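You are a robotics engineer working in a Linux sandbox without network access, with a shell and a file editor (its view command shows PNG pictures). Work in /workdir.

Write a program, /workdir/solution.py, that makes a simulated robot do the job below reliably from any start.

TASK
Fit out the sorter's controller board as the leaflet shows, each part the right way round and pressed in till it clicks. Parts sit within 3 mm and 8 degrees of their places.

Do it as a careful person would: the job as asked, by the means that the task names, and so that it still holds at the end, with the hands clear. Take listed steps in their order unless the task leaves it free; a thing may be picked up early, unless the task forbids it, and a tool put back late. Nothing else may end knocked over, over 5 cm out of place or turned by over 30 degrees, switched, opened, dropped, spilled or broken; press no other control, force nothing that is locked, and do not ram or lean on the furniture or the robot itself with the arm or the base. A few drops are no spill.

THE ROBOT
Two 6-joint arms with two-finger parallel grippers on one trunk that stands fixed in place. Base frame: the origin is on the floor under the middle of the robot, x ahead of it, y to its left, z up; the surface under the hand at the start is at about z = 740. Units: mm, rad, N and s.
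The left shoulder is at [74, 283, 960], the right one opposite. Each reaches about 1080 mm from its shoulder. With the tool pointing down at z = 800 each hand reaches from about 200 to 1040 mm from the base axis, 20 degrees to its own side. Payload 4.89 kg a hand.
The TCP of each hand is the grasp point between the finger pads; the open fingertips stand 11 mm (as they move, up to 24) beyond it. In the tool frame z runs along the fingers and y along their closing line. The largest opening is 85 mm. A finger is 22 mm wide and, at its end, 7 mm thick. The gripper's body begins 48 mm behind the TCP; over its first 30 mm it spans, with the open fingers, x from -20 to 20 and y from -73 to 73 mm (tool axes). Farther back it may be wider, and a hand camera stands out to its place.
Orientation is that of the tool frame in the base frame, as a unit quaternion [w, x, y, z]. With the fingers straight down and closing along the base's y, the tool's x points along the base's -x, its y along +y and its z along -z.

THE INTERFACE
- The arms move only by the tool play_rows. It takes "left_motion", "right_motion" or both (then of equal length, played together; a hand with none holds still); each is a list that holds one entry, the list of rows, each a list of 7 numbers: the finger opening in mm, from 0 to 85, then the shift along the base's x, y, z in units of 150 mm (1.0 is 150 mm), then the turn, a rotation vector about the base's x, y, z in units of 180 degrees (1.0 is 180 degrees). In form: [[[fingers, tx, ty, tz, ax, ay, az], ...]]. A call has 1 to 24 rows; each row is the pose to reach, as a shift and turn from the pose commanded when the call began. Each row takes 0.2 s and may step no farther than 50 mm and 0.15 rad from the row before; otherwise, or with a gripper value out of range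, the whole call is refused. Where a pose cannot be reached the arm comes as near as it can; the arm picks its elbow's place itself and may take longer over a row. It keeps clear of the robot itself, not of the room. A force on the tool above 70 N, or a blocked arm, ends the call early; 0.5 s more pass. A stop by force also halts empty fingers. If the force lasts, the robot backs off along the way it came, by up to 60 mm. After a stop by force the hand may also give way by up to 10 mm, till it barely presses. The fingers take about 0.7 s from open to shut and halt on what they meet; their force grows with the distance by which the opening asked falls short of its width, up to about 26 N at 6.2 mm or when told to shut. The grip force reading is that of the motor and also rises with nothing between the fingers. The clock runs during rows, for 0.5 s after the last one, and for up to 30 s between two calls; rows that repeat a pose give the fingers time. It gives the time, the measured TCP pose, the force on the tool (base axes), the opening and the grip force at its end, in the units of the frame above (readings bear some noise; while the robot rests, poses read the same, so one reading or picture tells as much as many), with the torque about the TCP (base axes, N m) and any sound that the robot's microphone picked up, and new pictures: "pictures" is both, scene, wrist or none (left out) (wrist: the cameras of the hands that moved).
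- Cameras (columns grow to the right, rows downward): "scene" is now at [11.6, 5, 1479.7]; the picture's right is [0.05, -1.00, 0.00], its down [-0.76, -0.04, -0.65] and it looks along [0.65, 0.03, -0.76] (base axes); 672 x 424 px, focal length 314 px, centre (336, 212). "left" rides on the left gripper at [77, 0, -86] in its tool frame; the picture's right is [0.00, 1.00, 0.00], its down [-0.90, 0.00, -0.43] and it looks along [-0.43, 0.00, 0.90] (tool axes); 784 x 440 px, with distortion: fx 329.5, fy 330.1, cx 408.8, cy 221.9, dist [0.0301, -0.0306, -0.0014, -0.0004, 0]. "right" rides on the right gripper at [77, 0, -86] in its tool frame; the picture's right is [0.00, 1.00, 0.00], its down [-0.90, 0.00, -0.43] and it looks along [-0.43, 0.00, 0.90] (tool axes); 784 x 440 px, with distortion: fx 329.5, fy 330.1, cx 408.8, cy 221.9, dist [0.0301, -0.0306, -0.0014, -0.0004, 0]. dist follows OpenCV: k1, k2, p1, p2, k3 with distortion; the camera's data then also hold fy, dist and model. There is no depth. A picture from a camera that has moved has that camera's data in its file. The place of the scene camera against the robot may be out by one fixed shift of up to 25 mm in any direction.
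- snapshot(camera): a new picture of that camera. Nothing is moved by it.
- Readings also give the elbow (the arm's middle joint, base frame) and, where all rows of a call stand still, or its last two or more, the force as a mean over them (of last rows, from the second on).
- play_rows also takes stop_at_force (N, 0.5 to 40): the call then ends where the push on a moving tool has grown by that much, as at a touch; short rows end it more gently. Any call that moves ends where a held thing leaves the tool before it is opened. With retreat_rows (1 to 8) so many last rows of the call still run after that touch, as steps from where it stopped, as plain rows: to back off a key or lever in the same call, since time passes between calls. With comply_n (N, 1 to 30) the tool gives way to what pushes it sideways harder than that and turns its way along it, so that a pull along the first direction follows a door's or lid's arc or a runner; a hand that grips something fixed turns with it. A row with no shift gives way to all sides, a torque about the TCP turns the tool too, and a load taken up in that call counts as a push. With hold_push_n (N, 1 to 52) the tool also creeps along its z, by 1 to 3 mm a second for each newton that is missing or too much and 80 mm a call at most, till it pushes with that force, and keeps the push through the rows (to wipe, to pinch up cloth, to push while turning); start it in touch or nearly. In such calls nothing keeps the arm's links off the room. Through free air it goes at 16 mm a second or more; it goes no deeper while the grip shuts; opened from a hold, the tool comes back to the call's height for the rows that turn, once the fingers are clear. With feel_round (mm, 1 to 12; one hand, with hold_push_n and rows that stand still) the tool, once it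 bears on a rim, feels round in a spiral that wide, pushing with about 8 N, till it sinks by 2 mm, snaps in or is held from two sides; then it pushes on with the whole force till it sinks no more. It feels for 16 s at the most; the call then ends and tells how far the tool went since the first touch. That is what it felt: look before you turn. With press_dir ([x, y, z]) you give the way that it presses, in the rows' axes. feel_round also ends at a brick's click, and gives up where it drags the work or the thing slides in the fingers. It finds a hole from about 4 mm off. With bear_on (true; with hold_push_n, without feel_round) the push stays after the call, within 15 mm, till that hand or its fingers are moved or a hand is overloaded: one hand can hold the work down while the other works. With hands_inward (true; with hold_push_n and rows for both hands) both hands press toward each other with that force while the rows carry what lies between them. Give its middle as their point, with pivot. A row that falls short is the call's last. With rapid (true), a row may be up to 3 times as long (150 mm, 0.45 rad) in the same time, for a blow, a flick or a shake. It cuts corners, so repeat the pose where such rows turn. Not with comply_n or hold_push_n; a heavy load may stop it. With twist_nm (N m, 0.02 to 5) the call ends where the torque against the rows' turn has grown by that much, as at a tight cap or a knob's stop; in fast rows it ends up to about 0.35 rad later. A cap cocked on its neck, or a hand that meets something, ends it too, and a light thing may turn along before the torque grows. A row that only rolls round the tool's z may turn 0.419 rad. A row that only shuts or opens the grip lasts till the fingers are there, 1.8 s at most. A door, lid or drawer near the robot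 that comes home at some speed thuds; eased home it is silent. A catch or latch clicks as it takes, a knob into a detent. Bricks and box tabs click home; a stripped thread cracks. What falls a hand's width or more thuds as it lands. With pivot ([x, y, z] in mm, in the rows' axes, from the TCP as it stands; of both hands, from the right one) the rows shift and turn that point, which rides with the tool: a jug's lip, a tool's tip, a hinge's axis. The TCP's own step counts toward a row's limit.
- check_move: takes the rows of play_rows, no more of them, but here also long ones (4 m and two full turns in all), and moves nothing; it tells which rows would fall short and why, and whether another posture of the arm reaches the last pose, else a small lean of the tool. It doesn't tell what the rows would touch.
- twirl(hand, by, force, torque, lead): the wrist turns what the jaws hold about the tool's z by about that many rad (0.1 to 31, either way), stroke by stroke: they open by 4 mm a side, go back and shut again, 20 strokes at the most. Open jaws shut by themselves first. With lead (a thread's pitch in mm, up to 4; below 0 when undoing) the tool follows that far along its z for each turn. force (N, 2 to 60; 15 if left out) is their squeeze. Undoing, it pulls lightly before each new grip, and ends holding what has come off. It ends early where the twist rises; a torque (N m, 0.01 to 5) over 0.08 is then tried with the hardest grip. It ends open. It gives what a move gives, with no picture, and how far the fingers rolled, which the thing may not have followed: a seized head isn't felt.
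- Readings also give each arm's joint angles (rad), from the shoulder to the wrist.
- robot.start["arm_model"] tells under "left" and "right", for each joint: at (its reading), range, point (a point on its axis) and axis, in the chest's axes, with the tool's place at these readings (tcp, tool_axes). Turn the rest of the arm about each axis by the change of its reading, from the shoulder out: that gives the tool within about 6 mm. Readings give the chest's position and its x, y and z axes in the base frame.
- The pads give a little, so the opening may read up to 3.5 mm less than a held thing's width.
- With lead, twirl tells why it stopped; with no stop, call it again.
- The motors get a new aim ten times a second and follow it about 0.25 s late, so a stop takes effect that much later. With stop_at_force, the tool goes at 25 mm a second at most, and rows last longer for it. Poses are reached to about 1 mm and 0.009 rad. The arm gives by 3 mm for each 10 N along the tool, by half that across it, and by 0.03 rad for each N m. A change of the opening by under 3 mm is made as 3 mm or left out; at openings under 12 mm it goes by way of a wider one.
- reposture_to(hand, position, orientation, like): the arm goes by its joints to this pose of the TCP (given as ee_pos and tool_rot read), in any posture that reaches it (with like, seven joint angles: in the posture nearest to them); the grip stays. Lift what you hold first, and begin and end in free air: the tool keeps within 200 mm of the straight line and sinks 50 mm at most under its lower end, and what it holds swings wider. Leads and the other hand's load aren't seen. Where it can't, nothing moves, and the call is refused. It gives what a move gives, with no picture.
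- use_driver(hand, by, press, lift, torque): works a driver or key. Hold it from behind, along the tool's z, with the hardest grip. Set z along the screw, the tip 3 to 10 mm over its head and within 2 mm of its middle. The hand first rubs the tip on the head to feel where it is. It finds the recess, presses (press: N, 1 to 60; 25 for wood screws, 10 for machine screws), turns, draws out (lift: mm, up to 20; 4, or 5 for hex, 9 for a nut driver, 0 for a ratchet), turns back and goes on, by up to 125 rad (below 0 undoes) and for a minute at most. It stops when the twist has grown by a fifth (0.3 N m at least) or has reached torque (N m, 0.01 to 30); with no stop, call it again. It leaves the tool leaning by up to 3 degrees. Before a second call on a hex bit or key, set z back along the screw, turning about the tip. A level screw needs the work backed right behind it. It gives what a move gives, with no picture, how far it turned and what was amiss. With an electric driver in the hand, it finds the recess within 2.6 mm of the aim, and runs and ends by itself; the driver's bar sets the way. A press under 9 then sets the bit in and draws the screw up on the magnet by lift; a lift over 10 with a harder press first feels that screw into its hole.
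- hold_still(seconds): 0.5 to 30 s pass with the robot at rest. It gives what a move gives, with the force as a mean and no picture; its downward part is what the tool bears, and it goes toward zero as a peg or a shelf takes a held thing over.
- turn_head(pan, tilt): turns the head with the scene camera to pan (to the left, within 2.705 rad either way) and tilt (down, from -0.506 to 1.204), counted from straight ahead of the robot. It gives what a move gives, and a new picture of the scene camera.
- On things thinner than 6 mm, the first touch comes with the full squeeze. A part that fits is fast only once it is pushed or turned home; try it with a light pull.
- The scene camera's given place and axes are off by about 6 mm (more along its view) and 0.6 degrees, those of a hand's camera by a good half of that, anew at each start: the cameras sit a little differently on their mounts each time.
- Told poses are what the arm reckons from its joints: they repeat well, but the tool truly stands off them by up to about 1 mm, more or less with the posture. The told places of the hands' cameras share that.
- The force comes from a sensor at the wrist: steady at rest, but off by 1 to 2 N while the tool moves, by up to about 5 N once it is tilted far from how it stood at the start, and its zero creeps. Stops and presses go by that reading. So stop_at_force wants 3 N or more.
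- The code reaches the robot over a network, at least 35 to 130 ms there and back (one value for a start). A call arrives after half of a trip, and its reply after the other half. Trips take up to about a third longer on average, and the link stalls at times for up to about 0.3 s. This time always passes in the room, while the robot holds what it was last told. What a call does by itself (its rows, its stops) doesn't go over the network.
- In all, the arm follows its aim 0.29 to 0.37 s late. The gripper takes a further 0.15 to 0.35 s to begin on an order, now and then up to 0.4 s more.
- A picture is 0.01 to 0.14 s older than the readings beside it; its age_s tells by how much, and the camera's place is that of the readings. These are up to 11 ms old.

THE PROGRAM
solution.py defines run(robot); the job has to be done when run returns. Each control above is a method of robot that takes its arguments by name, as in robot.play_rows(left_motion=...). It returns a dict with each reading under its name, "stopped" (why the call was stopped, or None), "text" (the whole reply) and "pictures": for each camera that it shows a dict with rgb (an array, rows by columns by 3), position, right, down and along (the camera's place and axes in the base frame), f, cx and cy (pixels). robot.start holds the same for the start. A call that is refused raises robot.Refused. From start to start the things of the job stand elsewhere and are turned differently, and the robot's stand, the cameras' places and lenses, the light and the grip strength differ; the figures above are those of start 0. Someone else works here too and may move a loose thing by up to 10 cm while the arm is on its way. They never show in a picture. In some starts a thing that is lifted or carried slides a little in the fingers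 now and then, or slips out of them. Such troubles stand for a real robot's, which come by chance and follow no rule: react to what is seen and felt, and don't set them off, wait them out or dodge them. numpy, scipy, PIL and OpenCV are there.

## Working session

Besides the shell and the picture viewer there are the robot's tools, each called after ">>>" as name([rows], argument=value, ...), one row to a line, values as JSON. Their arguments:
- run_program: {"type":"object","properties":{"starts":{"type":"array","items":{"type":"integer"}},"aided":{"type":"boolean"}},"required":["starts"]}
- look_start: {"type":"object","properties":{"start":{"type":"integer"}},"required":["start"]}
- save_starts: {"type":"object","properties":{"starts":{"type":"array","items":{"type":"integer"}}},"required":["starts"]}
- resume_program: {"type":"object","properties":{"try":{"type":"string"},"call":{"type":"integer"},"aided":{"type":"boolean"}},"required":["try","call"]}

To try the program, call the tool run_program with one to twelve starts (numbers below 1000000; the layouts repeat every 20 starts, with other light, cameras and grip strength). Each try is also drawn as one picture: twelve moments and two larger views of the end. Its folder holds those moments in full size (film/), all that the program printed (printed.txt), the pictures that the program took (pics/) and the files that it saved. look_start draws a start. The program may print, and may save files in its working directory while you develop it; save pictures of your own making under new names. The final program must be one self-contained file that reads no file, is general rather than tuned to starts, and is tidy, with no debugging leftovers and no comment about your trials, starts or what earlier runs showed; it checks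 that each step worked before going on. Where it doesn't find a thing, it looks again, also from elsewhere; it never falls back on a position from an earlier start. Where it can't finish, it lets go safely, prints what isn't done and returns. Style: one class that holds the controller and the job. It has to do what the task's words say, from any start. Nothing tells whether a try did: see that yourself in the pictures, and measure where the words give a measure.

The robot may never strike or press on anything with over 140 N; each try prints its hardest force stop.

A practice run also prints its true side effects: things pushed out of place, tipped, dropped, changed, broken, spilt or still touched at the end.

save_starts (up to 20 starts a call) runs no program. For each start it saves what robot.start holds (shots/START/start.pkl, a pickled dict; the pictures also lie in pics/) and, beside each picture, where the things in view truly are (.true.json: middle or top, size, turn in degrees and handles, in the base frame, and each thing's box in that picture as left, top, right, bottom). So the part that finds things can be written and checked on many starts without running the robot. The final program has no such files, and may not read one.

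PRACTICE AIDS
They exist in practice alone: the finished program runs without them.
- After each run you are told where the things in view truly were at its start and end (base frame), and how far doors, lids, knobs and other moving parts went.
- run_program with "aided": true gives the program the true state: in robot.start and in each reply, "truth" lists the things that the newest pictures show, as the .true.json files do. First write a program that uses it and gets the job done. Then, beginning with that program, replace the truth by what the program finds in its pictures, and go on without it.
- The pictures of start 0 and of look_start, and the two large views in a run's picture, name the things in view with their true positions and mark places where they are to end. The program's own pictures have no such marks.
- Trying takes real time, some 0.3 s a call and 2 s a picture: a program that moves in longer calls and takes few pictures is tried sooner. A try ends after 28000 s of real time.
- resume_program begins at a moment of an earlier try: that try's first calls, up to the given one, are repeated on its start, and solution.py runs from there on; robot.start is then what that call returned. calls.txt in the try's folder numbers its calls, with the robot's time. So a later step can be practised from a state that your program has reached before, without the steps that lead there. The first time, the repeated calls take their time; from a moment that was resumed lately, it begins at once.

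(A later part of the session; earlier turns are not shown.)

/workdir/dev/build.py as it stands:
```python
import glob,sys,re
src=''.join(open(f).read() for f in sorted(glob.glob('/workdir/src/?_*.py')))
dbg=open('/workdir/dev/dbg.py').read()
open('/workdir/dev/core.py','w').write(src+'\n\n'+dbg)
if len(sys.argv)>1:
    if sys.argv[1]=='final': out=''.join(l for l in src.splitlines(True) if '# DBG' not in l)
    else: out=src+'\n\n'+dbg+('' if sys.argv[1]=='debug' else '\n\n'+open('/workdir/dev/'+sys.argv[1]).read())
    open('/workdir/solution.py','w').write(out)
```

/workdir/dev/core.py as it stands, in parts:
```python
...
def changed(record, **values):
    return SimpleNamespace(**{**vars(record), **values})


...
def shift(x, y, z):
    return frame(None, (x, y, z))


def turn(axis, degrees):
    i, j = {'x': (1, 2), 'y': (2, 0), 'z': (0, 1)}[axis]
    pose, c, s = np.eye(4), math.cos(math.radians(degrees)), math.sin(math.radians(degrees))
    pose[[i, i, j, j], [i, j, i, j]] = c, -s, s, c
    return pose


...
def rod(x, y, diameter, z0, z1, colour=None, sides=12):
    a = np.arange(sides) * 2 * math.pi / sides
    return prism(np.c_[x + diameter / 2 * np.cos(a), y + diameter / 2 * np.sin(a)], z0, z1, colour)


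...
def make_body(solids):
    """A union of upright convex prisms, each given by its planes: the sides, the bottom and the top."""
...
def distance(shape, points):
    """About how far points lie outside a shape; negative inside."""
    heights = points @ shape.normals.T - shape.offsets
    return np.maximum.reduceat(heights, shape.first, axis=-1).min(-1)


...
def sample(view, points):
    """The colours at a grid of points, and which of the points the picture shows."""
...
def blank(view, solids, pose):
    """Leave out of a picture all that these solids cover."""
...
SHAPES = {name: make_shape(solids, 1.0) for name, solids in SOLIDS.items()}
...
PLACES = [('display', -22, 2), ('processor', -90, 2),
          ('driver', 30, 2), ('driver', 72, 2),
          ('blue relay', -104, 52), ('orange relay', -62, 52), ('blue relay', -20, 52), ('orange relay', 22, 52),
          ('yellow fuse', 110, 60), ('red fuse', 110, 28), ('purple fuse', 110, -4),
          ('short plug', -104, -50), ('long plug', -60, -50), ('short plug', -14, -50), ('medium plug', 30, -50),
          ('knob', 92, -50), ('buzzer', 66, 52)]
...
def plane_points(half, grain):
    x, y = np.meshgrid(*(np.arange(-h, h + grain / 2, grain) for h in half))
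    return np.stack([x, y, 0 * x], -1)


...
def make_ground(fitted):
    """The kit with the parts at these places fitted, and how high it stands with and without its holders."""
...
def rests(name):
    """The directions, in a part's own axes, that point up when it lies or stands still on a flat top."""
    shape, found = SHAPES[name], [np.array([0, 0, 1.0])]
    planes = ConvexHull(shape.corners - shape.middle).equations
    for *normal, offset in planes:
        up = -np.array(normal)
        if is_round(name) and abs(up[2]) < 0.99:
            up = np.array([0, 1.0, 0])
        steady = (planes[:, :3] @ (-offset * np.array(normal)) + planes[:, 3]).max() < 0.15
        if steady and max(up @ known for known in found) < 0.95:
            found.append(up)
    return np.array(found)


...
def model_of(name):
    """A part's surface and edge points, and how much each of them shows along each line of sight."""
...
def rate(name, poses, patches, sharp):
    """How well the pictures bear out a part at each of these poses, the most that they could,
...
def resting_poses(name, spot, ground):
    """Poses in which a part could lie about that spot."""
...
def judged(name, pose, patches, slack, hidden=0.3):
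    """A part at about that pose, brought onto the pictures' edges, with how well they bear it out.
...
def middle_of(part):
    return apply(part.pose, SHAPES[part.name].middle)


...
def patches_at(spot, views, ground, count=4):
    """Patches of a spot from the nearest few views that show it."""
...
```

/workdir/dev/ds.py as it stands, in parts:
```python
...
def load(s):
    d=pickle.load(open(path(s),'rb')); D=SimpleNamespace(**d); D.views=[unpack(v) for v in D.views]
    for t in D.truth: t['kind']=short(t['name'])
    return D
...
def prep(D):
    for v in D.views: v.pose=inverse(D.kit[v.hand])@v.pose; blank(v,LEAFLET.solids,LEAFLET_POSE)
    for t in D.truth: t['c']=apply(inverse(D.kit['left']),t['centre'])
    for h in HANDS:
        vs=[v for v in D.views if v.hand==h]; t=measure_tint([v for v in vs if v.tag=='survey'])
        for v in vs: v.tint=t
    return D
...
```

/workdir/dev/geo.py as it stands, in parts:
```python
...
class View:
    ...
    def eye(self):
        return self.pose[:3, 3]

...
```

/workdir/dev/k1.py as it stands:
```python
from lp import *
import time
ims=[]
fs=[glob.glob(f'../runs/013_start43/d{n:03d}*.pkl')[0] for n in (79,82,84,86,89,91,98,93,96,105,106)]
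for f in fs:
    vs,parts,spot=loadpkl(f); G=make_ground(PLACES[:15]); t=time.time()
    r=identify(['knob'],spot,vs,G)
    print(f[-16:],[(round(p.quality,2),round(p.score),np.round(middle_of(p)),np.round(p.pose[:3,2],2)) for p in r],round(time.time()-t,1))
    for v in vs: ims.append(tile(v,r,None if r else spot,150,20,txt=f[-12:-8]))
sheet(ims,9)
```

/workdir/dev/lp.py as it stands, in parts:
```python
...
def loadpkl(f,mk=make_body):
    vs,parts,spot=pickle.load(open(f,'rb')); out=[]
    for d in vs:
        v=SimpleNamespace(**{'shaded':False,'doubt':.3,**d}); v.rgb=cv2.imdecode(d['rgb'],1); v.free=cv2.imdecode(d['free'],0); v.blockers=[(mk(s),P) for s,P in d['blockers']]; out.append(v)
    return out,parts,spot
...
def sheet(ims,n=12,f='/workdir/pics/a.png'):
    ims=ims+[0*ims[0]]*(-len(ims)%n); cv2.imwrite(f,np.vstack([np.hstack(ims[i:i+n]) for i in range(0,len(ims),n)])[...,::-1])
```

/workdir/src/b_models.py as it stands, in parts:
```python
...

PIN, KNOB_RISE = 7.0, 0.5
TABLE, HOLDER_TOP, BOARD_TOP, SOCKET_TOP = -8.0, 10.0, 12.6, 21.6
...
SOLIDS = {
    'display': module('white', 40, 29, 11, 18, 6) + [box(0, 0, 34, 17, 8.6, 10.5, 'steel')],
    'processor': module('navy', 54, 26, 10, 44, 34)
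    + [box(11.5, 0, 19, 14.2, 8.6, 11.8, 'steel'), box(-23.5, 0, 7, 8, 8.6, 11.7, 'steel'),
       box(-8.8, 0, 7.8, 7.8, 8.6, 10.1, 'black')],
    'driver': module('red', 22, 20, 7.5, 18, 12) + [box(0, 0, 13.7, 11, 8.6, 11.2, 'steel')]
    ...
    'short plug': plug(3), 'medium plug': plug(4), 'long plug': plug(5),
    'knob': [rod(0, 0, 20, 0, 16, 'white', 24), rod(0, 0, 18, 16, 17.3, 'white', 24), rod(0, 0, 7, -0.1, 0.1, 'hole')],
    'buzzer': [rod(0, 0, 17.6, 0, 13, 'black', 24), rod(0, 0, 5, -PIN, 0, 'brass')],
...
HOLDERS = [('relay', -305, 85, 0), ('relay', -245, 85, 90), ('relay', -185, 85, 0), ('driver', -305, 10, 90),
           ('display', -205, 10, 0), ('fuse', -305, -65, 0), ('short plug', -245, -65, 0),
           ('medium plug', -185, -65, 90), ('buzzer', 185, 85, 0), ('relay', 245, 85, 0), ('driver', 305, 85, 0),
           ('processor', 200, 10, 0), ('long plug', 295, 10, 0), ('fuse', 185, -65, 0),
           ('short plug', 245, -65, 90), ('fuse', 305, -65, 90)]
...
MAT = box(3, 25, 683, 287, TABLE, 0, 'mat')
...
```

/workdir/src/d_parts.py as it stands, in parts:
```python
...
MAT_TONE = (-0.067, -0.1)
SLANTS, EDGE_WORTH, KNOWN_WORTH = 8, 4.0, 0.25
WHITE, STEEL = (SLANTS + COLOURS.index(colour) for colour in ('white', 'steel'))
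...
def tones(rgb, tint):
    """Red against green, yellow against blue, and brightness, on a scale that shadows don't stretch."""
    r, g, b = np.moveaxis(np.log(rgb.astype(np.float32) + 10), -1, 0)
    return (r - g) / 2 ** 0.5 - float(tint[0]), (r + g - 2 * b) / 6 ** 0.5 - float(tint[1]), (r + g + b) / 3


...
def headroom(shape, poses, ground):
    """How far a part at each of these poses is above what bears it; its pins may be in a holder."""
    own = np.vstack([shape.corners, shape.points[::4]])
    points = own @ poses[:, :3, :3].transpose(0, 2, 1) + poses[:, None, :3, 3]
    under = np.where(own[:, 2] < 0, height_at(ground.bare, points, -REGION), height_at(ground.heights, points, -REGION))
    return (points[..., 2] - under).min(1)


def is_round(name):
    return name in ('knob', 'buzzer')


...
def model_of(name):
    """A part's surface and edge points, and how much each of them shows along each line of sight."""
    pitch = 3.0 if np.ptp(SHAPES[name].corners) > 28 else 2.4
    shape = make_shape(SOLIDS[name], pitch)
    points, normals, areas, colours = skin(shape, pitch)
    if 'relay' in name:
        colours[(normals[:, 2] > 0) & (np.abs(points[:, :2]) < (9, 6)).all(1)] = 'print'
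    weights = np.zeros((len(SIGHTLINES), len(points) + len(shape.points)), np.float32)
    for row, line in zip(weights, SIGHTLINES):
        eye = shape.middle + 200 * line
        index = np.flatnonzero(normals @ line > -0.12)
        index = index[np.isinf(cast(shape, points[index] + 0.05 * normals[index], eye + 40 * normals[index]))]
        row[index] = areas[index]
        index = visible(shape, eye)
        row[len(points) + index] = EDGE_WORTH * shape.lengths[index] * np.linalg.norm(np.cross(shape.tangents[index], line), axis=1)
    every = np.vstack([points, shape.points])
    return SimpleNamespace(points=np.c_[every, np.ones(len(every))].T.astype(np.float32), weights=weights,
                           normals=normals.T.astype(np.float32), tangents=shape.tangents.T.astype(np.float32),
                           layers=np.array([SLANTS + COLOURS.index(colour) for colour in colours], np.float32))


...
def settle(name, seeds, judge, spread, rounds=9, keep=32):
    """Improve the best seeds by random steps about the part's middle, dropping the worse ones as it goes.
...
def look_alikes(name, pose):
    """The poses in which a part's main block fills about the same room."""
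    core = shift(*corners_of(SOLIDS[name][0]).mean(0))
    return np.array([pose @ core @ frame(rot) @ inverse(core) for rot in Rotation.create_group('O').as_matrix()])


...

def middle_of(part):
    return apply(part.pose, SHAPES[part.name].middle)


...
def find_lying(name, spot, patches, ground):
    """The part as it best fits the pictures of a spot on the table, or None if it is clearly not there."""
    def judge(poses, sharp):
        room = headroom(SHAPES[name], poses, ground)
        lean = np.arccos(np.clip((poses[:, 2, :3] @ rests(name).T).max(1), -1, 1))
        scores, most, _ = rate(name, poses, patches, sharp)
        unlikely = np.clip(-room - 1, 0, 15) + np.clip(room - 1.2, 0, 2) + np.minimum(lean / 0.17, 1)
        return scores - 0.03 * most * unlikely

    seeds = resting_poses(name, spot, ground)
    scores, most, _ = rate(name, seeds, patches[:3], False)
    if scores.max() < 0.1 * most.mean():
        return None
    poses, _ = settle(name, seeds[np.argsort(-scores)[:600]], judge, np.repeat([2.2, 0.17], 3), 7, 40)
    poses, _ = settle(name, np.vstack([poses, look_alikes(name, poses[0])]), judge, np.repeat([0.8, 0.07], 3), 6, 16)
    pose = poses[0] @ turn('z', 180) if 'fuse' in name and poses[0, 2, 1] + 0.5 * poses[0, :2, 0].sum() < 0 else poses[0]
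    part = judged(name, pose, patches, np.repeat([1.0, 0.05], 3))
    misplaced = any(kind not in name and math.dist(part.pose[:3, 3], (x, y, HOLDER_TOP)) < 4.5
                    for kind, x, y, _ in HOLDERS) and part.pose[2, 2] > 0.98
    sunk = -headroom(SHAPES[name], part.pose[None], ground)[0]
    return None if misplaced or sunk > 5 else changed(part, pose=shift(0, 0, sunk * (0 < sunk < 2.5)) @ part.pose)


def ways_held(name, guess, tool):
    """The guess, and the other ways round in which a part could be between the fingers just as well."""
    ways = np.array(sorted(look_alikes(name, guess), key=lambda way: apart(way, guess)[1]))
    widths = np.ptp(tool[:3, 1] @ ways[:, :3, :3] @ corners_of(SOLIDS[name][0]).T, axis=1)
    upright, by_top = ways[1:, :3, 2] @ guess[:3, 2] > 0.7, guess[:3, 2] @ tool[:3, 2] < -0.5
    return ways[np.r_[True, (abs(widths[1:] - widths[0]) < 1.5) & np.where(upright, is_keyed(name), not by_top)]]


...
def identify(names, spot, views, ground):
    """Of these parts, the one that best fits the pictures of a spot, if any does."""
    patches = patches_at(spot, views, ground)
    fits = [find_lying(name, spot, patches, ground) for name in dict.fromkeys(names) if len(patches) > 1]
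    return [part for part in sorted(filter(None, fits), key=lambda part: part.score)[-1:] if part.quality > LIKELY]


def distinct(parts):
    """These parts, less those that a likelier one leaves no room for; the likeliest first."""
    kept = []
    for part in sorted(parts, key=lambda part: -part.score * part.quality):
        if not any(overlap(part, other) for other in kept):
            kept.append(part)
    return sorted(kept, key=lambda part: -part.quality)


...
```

View /workdir/pics/a.png

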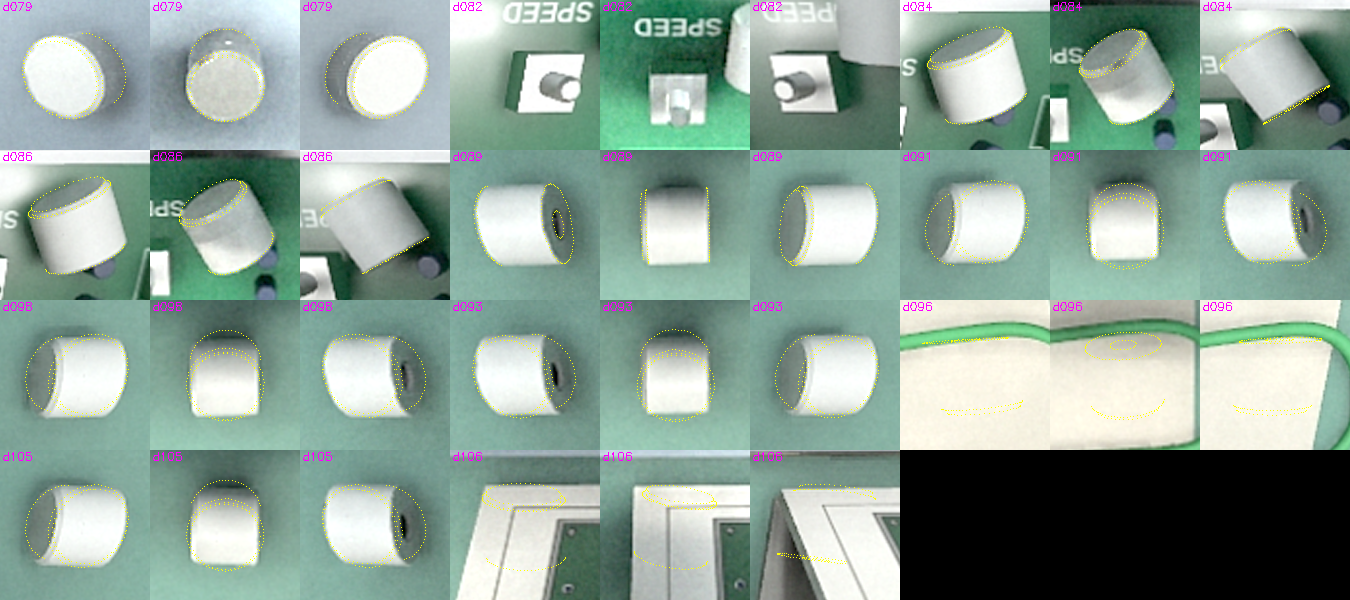

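```bash
cd /workdir && python - <<'E'
p='src/d_parts.py'; s=open(p).read()
s=s.replace("""    if 'relay' in name:
        colours[""","""    areas[colours == 'white'] *= WHITE_WORTH
    if 'relay' in name:
        colours[""")
s=s.replace("SLANTS, EDGE_WORTH, KNOWN_WORTH = 8, 4.0, 0.25","SLANTS, EDGE_WORTH, KNOWN_WORTH, WHITE_WORTH = 8, 4.0, 0.25, 0.3")
open(p,'w').write(s)
E
python dev/build.py; cd dev; OMP_NUM_THREADS=1 python k1.py; cat p5.py p6.py | head -70
```

```text
t43/d079_loc.pkl [(0.65, 225, array([129., 134.,   9.]), array([-0.01, -0.02,  1.  ]))] 1.0
t43/d082_loc.pkl [] 0.9
t43/d084_loc.pkl [(0.61, 155, array([ 69., -64.,  23.]), array([ 0.46, -0.89,  0.03]))] 0.9
t43/d086_loc.pkl [(0.57, 145, array([ 69., -64.,  23.]), array([ 0.44, -0.9 ,  0.04]))] 0.9
t43/d089_loc.pkl [(0.47, 209, array([  70., -227.,    2.]), array([-0.01, -0.05,  1.  ]))] 0.8
t43/d091_loc.pkl [(0.45, 204, array([  70., -227.,    2.]), array([ 0.01, -0.04,  1.  ]))] 0.9
t43/d098_loc.pkl [(0.44, 202, array([  70., -226.,    2.]), array([ 0.  , -0.07,  1.  ]))] 0.9
t43/d093_loc.pkl [(0.44, 207, array([  70., -226.,    2.]), array([ 0.02, -0.07,  1.  ]))] 1.0
t43/d096_loc.pkl [(0.35, 82, array([ 414., -126.,    3.]), array([ 0.03, -1.  , -0.  ]))] 1.1
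t43/d105_loc.pkl [(0.46, 213, array([  69., -225.,    2.]), array([ 0.  , -0.05,  1.  ]))] 0.8
t43/d106_loc.pkl [(0.3, 73, array([178., 192.,   3.]), array([ 1.  , -0.03,  0.01]))] 0.9
from ds import *
import time,collections
ALL=[p[0] for p in PLACES]; G0=make_ground([])
for s in map(int,sys.argv[1:]):
    D=prep(load(s))
    for v in D.views: v.shaded=False; v.doubt=.3
    V=D.views[:20]; t0=time.time(); T=[t for t in D.truth if t['kind'] in SHAPES]
    F=find_parts(ALL,V,np.array((0,40)),(470,280),24,G0); t1=time.time()
    def match(p):
        t=min(T,key=lambda t:np.linalg.norm(middle_of(p)-t['c'])); return t,np.linalg.norm(middle_of(p)-t['c'])
    A=[(s,p.name,round(p.quality,2),round(match(p)[1],1),match(p)[0]['kind'],np.round(middle_of(p)).astype(int).tolist()) for p in F]
    C=[];P=[]
    for i,t in enumerate(D.truth):
        W=[v for v in D.views if v.tag==i]
        if len(W)==2 and t['kind'] in SHAPES:
            G=find_parts(ALL,W,t['c'],55,2,G0); C.append((t['kind'],[(p.name,round(p.quality,2),round(match(p)[1],1),match(p)[0]['kind']) for p in G]))
            P+=[p for p in G if np.linalg.norm(middle_of(p)-t['c'])<7]
    pickle.dump((A,C,P,D.kit),open(f'A{s}.pkl','wb')); print(s,'%.0f %.0f'%(t1-t0,time.time()-t1),flush=True)
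import pickle,numpy as np
A=[];C=[]
for s in range(20):
    a,c,P,K=pickle.load(open(f'A{s}.pkl','rb')); A+=a; C+=[(s,)+x for x in c]
for n in sorted({a[1] for a in A}):
    T=[a for a in A if a[1]==n and a[4]==n and a[3]<9]; F=sorted([a for a in A if a[1]==n and not(a[4]==n and a[3]<9)],key=lambda a:-a[2])
    print(n,len(T),'q',sorted(a[2] for a in T)[:4],np.median([a[2] for a in T]),'false',len(F),[(f[0],f[2],f[5]) for f in F[:4]])
print()
for n in sorted({a[1] for a in A}):
    T=[(p[1],s) for s,k,G in C for p in G if p[0]==n==p[3]==k and p[2]<5]; F=sorted([(p[1],s,k,p[3],float(p[2])) for s,k,G in C for p in G if p[0]==n and not(p[3]==n and p[2]<9)],reverse=True)
    print(n,len(T),sum(k==n for s,k,G in C),sorted(T)[:3],np.median([t[0] for t in T]),'false',len(F),F[:3])
```

```bash
cd /workdir/dev; cat > k2.py <<'E'
from lp import *
import core
f=glob.glob('../runs/013_start43/d091*.pkl')[0]
vs,parts,spot=loadpkl(f); G=make_ground(PLACES[:15]); P=patches_at(spot,vs,G)
c=shift(*-SHAPES['knob'].middle)
for tag,pose in (('up',shift(70,-227,1.5)@c),('lie+',shift(70,-226.5,2)@turn('y',90)@c),('lie-',shift(70,-226.5,2)@turn('y',-90)@c)):
    p=judged('knob',pose,P,np.repeat([1.,.05],3)); m=model_of('knob'); w0=m.weights.copy(); n=len(m.layers); out=[]
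    for sel in (np.arange(w0.shape[1])<n,np.arange(w0.shape[1])>=n):
        m.weights=w0*sel; out.append([np.round([r[0] for r in rate('knob',p.pose[None],P,sh)[:2]]) for sh in (0,1)])
    m.weights=w0
    print(tag,round(p.quality,2),round(p.score),np.round(middle_of(p),1),out)
seeds=resting_poses('knob',spot,G); sc=rate('knob',seeds,P,False)[0]; up=abs(seeds[:,2,2])>.9
print(sc[up].max(),sc[~up].max(),np.sort(sc[up])[::-1][[0,20,40,80]], rests('knob'))
E
OMP_NUM_THREADS=1 python k2.py
```

```text
up 0.42 179 [  70.2 -226.8    1.6] [[array([174., 350.], dtype=float32), array([197., 350.], dtype=float32)], [array([483., 721.], dtype=float32), array([291., 721.], dtype=float32)]]
lie+ 0.58 163 [  70.4 -226.8    1.7] [[array([187., 349.], dtype=float32), array([221., 349.], dtype=float32)], [array([302., 387.], dtype=float32), array([224., 387.], dtype=float32)]]
lie- 0.5 145 [  69.7 -226.5    1.7] [[array([168., 350.], dtype=float32), array([191., 350.], dtype=float32)], [array([303., 387.], dtype=float32), array([203., 387.], dtype=float32)]]
650.6253 477.40128 [650.6253  646.0667  221.04877 120.84531] [[ 0.  0.  1.]
 [ 0.  1.  0.]
 [ 0.  0. -1.]]
```

```bash
cd /workdir && python - <<'E'
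p='src/d_parts.py'; s=open(p).read()
s=s.replace("""    areas[colours == 'white'] *= WHITE_WORTH
""","")
s=s.replace("SLANTS, EDGE_WORTH, KNOWN_WORTH, WHITE_WORTH = 8, 4.0, 0.25, 0.3","SLANTS, EDGE_WORTH, KNOWN_WORTH = 8, 4.0, 0.25")
old=s[s.index("    seeds = resting_poses(name, spot, ground)\n"):s.index("def ways_held")]
new='''    def refined(poses):
        poses, _ = settle(name, poses, judge, np.repeat([0.8, 0.07], 3), 6, 16)
        pose = poses[0] @ turn('z', 180 * ('fuse' in name and poses[0, 2, 1] + 0.5 * poses[0, :2, 0].sum() < 0))
        return judged(name, pose, patches, np.repeat([1.0, 0.05], 3))

    seeds = resting_poses(name, spot, ground)
    scores, most, _ = rate(name, seeds, patches[:3], False)
    if scores.max() < 0.1 * most.mean():
        return None
    seeds, spread = seeds[np.argsort(-scores)], np.repeat([2.2, 0.17], 3)
    if is_round(name):
        groups = [settle(name, seeds[abs(seeds[:, 2, 2] - up) < 0.5], judge, spread / 2, 5, 8)[0] for up in (1, 0, -1)]
        groups.append(np.array([groups[1][0] @ flip for flip in look_alikes(name, np.eye(4)) if flip[2, 2] < -0.5]))
    else:
        poses, _ = settle(name, seeds[:600], judge, spread, 7, 40)
        groups = [np.vstack([poses, look_alikes(name, poses[0])])]
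    part = max(map(refined, groups), key=evidence)
    misplaced = any(kind not in name and math.dist(part.pose[:3, 3], (x, y, HOLDER_TOP)) < 4.5
                    for kind, x, y, _ in HOLDERS) and part.pose[2, 2] > 0.98
    sunk = -headroom(SHAPES[name], part.pose[None], ground)[0]
    return None if misplaced or sunk > 5 else changed(part, pose=shift(0, 0, sunk * (0 < sunk < 2.5)) @ part.pose)


'''
s=s.replace(old,new)
s=s.replace('''def middle_of(part):''','''def evidence(part):
    return part.score * part.quality


def middle_of(part):''')
s=s.replace("sorted(parts, key=lambda part: -part.score * part.quality)","sorted(parts, key=evidence, reverse=True)")
open(p,'w').write(s)
E
python dev/build.py; cd dev; OMP_NUM_THREADS=1 python k1.py; cat > k3.py <<'E'
from lp import *
import time
for f in sorted(glob.glob('../runs/01[23]*/d*loc.pkl')):
    _,parts,spot=pickle.load(open(f,'rb'))
    if parts and parts[0].name in('knob','buzzer') and 'start43' not in f:
        vs,parts,spot=loadpkl(f); G=make_ground([]); p0=parts[0]
        r=identify([p0.name],middle_of(p0),vs,G)
        print(f[-19:-8],p0.name,round(p0.quality,2),np.round(middle_of(p0)),np.round(p0.pose[2,2],1),'->',[(round(p.quality,2),round(p.score),np.round(p.pose[2,2],1)) for p in r])
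E
OMP_NUM_THREADS=1 python k3.py | sed 's/np.float..//g'
```

```text
t43/d079_loc.pkl [(0.59, 319, array([129., 134.,   9.]), array([-0.01, -0.01,  1.  ]))] 1.1
t43/d082_loc.pkl [] 0.2
t43/d084_loc.pkl [(0.64, 344, array([ 69., -64.,  23.]), array([ 0.47, -0.88,  0.01]))] 0.9
t43/d086_loc.pkl [(0.61, 331, array([ 69., -64.,  23.]), array([ 0.45, -0.89,  0.03]))] 0.9
t43/d089_loc.pkl [(0.62, 366, array([  71., -227.,    2.]), array([1.  , 0.02, 0.  ]))] 0.3
t43/d091_loc.pkl [(0.6, 356, array([  70., -227.,    2.]), array([ 1.  ,  0.04, -0.01]))] 0.3
t43/d098_loc.pkl [(0.61, 354, array([  70., -226.,    2.]), array([ 1.  ,  0.02, -0.02]))] 0.3
t43/d093_loc.pkl [(0.64, 372, array([  70., -226.,    2.]), array([1.  , 0.01, 0.01]))] 0.3
t43/d096_loc.pkl [(0.4, 290, array([ 412., -125.,    2.]), array([ 0.01, -1.  , -0.01]))] 0.3
t43/d105_loc.pkl [(0.64, 370, array([  69., -224.,    2.]), array([ 1.  , -0.03, -0.  ]))] 0.3
t43/d106_loc.pkl [(0.36, 239, array([174., 187.,   4.]), array([-0.14, -0.98, -0.14]))] 0.3
tart20/d020 knob 0.64 [198. 124.   7.] 1.0 -> [(0.61, 357, (1.0))]
tart22/d013 knob 0.81 [-203.  126.    8.] 1.0 -> [(0.71, 473, (1.0))]
tart27/d022 knob 0.71 [195. -98.   8.] 1.0 -> [(0.65, 426, (1.0))]
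tart27/d024 knob 0.74 [195. -98.   8.] 1.0 -> [(0.67, 432, (1.0))]
tart27/d027 knob 0.75 [195. -98.   8.] 1.0 -> [(0.67, 427, (1.0))]
tart27/d029 knob 0.76 [  70. -213.    0.] 1.0 -> [(0.75, 563, (1.0))]
tart35/d022 knob 0.63 [251.  41.   8.] 1.0 -> [(0.57, 334, (1.0))]
tart35/d024 knob 0.65 [251.  41.   8.] 1.0 -> [(0.56, 328, (1.0))]
tart35/d027 knob 0.69 [251.  41.   8.] 1.0 -> [(0.62, 368, (1.0))]
tart35/d029 knob 0.67 [251.  41.   8.] 1.0 -> [(0.61, 364, (1.0))]
tart40/d076 knob 0.84 [198. 124.   9.] 1.0 -> [(0.72, 501, (1.0))]
tart40/d080 buzzer 0.76 [157.  98.  10.] 1.0 -> [(0.76, 354, (1.0))]
tart41/d094 knob 0.76 [-13. 150.   9.] 1.0 -> [(0.64, 448, (1.0))]
tart41/d098 buzzer 0.79 [197. 112.  10.] 1.0 -> [(0.8, 371, (1.0))]
tart42/d095 knob 0.81 [-203.  126.    9.] 1.0 -> [(0.69, 469, (1.0))]
tart42/d099 buzzer 0.68 [160.  56.  10.] 1.0 -> [(0.67, 242, (1.0))]
tart44/d104 knob 0.81 [ -4. 149.   9.] 1.0 -> [(0.68, 465, (1.0))]
tart44/d108 buzzer 0.78 [185.  85.  13.] 1.0 -> [(0.78, 386, (1.0))]
tart45/d012 knob 0.41 [-30.  -6.  42.] -0.0 -> []
tart45/d072 knob 0.31 [416.  47.   5.] 0.5 -> [(0.34, 205, (0.2))]
tart45/d106 knob 0.66 [ 64. 136.   9.] 1.0 -> [(0.64, 369, (1.0))]
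tart45/d110 buzzer 0.76 [191. 114.   9.] -0.0 -> [(0.76, 342, (-0.0))]
tart46/d051 knob 0.39 [417.  28.   2.] 0.0 -> []
tart46/d052 knob 0.52 [425.  98.   4.] 0.3 -> []
tart46/d053 knob 0.56 [418.  99.   4.] 0.3 -> []
tart46/d092 knob 0.84 [-270.  120.    9.] 1.0 -> [(0.71, 494, (1.0))]
tart46/d096 buzzer 0.73 [175.  44.  10.] 1.0 -> [(0.74, 298, (1.0))]
tart47/d005 knob 0.3 [-423.   91.    3.] 1.0 -> [(0.32, 283, (0.0))]
tart47/d006 buzzer 0.34 [-431.  136.    1.] 0.4 -> [(0.27, 165, (0.4))]
tart47/d007 knob 0.27 [184. 200.   1.] 1.0 -> [(0.39, 269, (0.0))]
tart47/d125 knob 0.81 [195. -97.   9.] 1.0 -> [(0.75, 500, (1.0))]
tart47/d129 buzzer 0.78 [184.  86.  13.] 1.0 -> [(0.78, 377, (1.0))]
tart52/d076 knob 0.61 [ 88. 142.   9.] 1.0 -> [(0.52, 311, (1.0))]
tart52/d080 buzzer 0.74 [185.  85.  13.] 1.0 -> [(0.74, 343, (1.0))]
tart55/d076 buzzer 0.61 [-18.  -6.  40.] 0.3 -> [(0.43, 172, (0.3))]
tart55/d089 knob 0.63 [251.  41.   9.] 1.0 -> [(0.54, 329, (1.0))]
tart55/d093 buzzer 0.73 [164. -40.  10.] 1.0 -> [(0.73, 296, (1.0))]
tart56/d130 knob 0.83 [-23. 134.   9.] 1.0 -> [(0.71, 482, (1.0))]
tart56/d134 buzzer 0.79 [192. -37.  10.] 1.0 -> [(0.79, 350, (1.0))]
tart57/d090 knob 0.8 [-153.  134.    9.] 1.0 -> [(0.65, 460, (1.0))]
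tart57/d094 buzzer 0.71 [162.  92.  10.] 1.0 -> [(0.71, 314, (1.0))]
```

```bash
cd /workdir && python - <<'E'
p='src/d_parts.py'; s=open(p).read()
s=s.replace("""        if is_round(name) and abs(up[2]) < 0.99:
            up = np.array([0, 1.0, 0])
""","""        if is_round(name):
            up = np.array([0, math.hypot(*up[:2]), up[2]])
""")
s=s.replace("judge, spread / 2, 5, 8)[0]","judge, spread, 7, 12)[0]")
open(p,'w').write(s)
p='src/b_models.py'; s=open(p).read()
s=s.replace("rod(0, 0, 18, 16, 17.3, 'white', 24)","rod(0, 0, 18, 15, 17.3, 'white', 24)")
open(p,'w').write(s)
E
python dev/build.py; cd dev; OMP_NUM_THREADS=1 python k1.py | cut -c1-100;  OMP_NUM_THREADS=1 python k3.py | sed 's/np.float..//g' | grep -E "knob|45/"| cut -c1-90| tr -s ' '; python -c "
from core import *
for n in SHAPES: print(n,np.round(rests(n),2).tolist())"
```

```text
t43/d079_loc.pkl [(0.61, 304, array([129., 134.,   9.]), array([-0.  , -0.01,  1.  ]))] 1.1
t43/d082_loc.pkl [] 1.0
t43/d084_loc.pkl [(0.67, 357, array([ 69., -64.,  23.]), array([ 0.46, -0.89,  0.02]))] 1.0
t43/d086_loc.pkl [(0.64, 347, array([ 69., -64.,  23.]), array([ 0.44, -0.9 ,  0.04]))] 1.1
t43/d089_loc.pkl [(0.63, 373, array([  71., -227.,    2.]), array([1.  , 0.02, 0.02]))] 0.8
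t43/d091_loc.pkl [(0.62, 361, array([  70., -227.,    2.]), array([ 1.  ,  0.04, -0.  ]))] 0.9
t43/d098_loc.pkl [(0.63, 362, array([  70., -226.,    2.]), array([ 1.  ,  0.02, -0.  ]))] 0.8
t43/d093_loc.pkl [(0.65, 377, array([  70., -226.,    2.]), array([1.  , 0.01, 0.01]))] 0.7
t43/d096_loc.pkl [(0.42, 299, array([ 413., -125.,    3.]), array([ 0.02, -1.  , -0.01]))] 0.8
t43/d105_loc.pkl [(0.65, 377, array([  69., -224.,    2.]), array([ 1.  , -0.03,  0.  ]))] 1.0
t43/d106_loc.pkl [(0.36, 253, array([174., 187.,   4.]), array([-0.15, -0.98, -0.14]))] 0.8
tart20/d020 knob 0.64 [198. 124. 7.] 1.0 -> [(0.63, 332, (1.0))]
tart22/d013 knob 0.81 [-203. 126. 8.] 1.0 -> [(0.75, 454, (1.0))]
tart27/d022 knob 0.71 [195. -98. 8.] 1.0 -> [(0.68, 407, (1.0))]
tart27/d024 knob 0.74 [195. -98. 8.] 1.0 -> [(0.7, 416, (1.0))]
tart27/d027 knob 0.75 [195. -98. 8.] 1.0 -> [(0.7, 409, (1.0))]
tart27/d029 knob 0.76 [ 70. -213. 0.] 1.0 -> [(0.77, 529, (1.0))]
tart35/d022 knob 0.63 [251. 41. 8.] 1.0 -> [(0.59, 314, (1.0))]
tart35/d024 knob 0.65 [251. 41. 8.] 1.0 -> [(0.59, 315, (1.0))]
tart35/d027 knob 0.69 [251. 41. 8.] 1.0 -> [(0.64, 348, (1.0))]
tart35/d029 knob 0.67 [251. 41. 8.] 1.0 -> [(0.63, 342, (1.0))]
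tart40/d076 knob 0.84 [198. 124. 9.] 1.0 -> [(0.75, 478, (1.0))]
tart41/d094 knob 0.76 [-13. 150. 9.] 1.0 -> [(0.67, 429, (1.0))]
tart42/d095 knob 0.81 [-203. 126. 9.] 1.0 -> [(0.73, 449, (1.0))]
tart44/d104 knob 0.81 [ -4. 149. 9.] 1.0 -> [(0.71, 445, (1.0))]
tart45/d012 knob 0.41 [-30. -6. 42.] -0.0 -> []
tart45/d072 knob 0.31 [416. 47. 5.] 0.5 -> [(0.31, 252, (-0.3))]
tart45/d106 knob 0.66 [ 64. 136. 9.] 1.0 -> [(0.65, 346, (1.0))]
tart45/d110 buzzer 0.76 [191. 114. 9.] -0.0 -> [(0.76, 342, (-0.0))]
tart46/d051 knob 0.39 [417. 28. 2.] 0.0 -> []
tart46/d052 knob 0.52 [425. 98. 4.] 0.3 -> []
tart46/d053 knob 0.56 [418. 99. 4.] 0.3 -> []
tart46/d092 knob 0.84 [-270. 120. 9.] 1.0 -> [(0.75, 468, (1.0))]
tart47/d005 knob 0.3 [-423. 91. 3.] 1.0 -> [(0.34, 300, (-0.0))]
tart47/d007 knob 0.27 [184. 200. 1.] 1.0 -> [(0.37, 248, (-0.0))]
tart47/d125 knob 0.81 [195. -97. 9.] 1.0 -> [(0.78, 481, (1.0))]
tart52/d076 knob 0.61 [ 88. 142. 9.] 1.0 -> [(0.55, 293, (1.0))]
tart55/d089 knob 0.63 [251. 41. 9.] 1.0 -> [(0.57, 310, (1.0))]
tart56/d130 knob 0.83 [-23. 134. 9.] 1.0 -> [(0.75, 463, (1.0))]
tart57/d090 knob 0.8 [-153. 134. 9.] 1.0 -> [(0.69, 441, (1.0))]
display [[0.0, 0.0, 1.0], [0.61, 0.17, 0.77], [-0.61, 0.17, 0.77], [0.0, -0.99, 0.17], [0.0, 0.99, 0.17], [-0.0, -0.0, -1.0]]
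processor [[0.0, 0.0, 1.0], [0.0, -0.99, 0.14], [0.0, 0.99, 0.14], [0.0, 0.0, -1.0]]
driver [[0.0, 0.0, 1.0], [0.0, 0.99, 0.1], [0.0, 0.94, -0.34], [-0.0, -0.0, -1.0], [0.95, -0.0, -0.32], [-0.99, 0.0, 0.14], [1.0, 0.0, -0.0], [0.0, -1.0, 0.0], [-0.0, -0.94, -0.34], [-0.95, -0.0, -0.32]]
blue relay [[0.0, 0.0, 1.0], [-0.0, 1.0, -0.0], [-1.0, -0.0, -0.0], [-0.0, -0.0, -1.0], [0.0, 0.71, 0.7], [1.0, 0.0, -0.0], [0.0, -1.0, 0.0], [0.8, 0.0, 0.6], [0.0, -0.71, 0.7]]
orange relay [[0.0, 0.0, 1.0], [-0.0, 1.0, -0.0], [-1.0, -0.0, -0.0], [-0.0, -0.0, -1.0], [0.0, 0.71, 0.7], [1.0, 0.0, -0.0], [0.0, -1.0, 0.0], [0.8, 0.0, 0.6], [0.0, -0.71, 0.7]]
yellow fuse [[0.0, 0.0, 1.0], [0.0, 1.0, 0.06], [-1.0, 0.0, 0.04], [-0.0, -0.0, -1.0], [1.0, 0.0, 0.04], [-0.0, -1.0, 0.06]]
red fuse [[0.0, 0.0, 1.0], [0.0, 1.0, 0.06], [-1.0, 0.0, 0.04], [-0.0, -0.0, -1.0], [1.0, 0.0, 0.04], [-0.0, -1.0, 0.06]]
purple fuse [[0.0, 0.0, 1.0], [0.0, 1.0, 0.06], [-1.0, 0.0, 0.04], [-0.0, -0.0, -1.0], [1.0, 0.0, 0.04], [-0.0, -1.0, 0.06]]
short plug [[0.0, 0.0, 1.0], [0.03, 0.04, -1.0], [-1.0, -0.0, -0.0], [-0.0, -1.0, -0.0], [1.0, 0.0, 0.0], [-0.0, 1.0, 0.02]]
medium plug [[0.0, 0.0, 1.0], [-1.0, -0.0, -0.0], [-0.0, 1.0, 0.02], [1.0, -0.0, -0.0], [0.0, -1.0, 0.0], [-0.0, 0.05, -1.0]]
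long plug [[0.0, 0.0, 1.0], [-1.0, -0.0, -0.0], [-0.0, 1.0, 0.02], [0.0, -1.0, 0.0], [1.0, -0.0, -0.0], [-0.0, 0.05, -1.0]]
knob [[0.0, 0.0, 1.0], [0.0, 1.0, -0.0], [0.0, 0.8, -0.61], [0.0, 0.0, -1.0]]
buzzer [[0.0, 0.0, 1.0], [0.0, 0.75, 0.67], [0.0, 1.0, 0.0], [0.0, 0.0, -1.0]]
```

```bash
cd /workdir && python - <<'E'
p='src/d_parts.py'; s=open(p).read()
s+='''

def find_leads(part, views):
    """Points on the thin things, such as leads, that lie on the table around a part."""
    grid = plane_points((80, 80), 1) + (*np.round(middle_of(part)[:2]), TABLE + LEAD / 2)
    marks, count = 0, 0
    for view in views:
        view = changed(view, free=view.free.copy())
        blank(view, SOLIDS[part.name], part.pose)
        rgb, shown = sample(view, grid)
        shown = cv2.erode(np.uint8(shown), np.ones((3, 3), np.uint8))
        a, b, light = np.subtract(tones(rgb, view.tint), tones(cv2.medianBlur(rgb, 15), view.tint))
        marks, count = marks + shown * ((np.hypot(a, b) > 0.15) | (light < -0.5)), count + shown
    beside = distance(make_body([MAT]), grid * (1, 1, 0)) > 6
    return grid[cv2.erode(np.uint8(beside & (2 * marks > count)), np.ones((1, 1), np.uint8)) > 0]
'''
open(p,'w').write(s)
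p='src/b_models.py'; s=open(p).read()
s=s.replace("PIN, KNOB_RISE = 7.0, 0.5","PIN, KNOB_RISE, LEAD = 7.0, 0.5, 4.0")
open(p,'w').write(s)
E
python dev/build.py; cd dev; cat > l2.py <<'E'
from ds import *
from lp import sheet,loadpkl
import glob
cases=[]
for f in ['45/d052','45/d054','45/d070','46/d063']:
    vs,parts,spot=loadpkl(glob.glob(f'../runs/013_start{f}*.pkl')[0]); cases.append((f,vs,parts[0],5 if '45' in f else 6))
for s,n in ((5,'red fuse'),(6,'red fuse'),(13,'red fuse'),(19,'red fuse'),(16,'red fuse'),(12,'yellow fuse'),(13,'yellow fuse'),(8,'long plug')):
    D=prep(load(s))
    for v in D.views: v.shaded=False; v.doubt=.3
    i,t=max(((i,t) for i,t in enumerate(D.truth) if t['kind']==n),key=lambda c:abs(c[1]['c'][0]))
    W=[v for v in D.views if v.tag==i]
    if len(W)<2: print('no close',s); continue
    p=identify([n],t['c'],W,make_ground([]))[0]; cases.append((f'{s} {n}',W,p,s))
pickle.dump(cases,open('leadcases.pkl','wb'))
ims=[]
for tag,vs,p,s in cases:
    c=np.round(middle_of(p)); L=find_leads(p,vs)
    g=plane_points((80,80),0.5)[::-1]+(c[0],c[1],TABLE+2)
    im=sample(vs[len(vs)//2],g)[0].copy(); cv2.putText(im,tag,(2,12),0,.5,(255,0,255))
    for x,y,_ in L: im[int(160-2*(y-c[1])),int(160+2*(x-c[0]))]=(255,0,255)
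    ims.append(im)
sheet(ims,4)
E
OMP_NUM_THREADS=1 python l2.py
```

```text
(no output)
```

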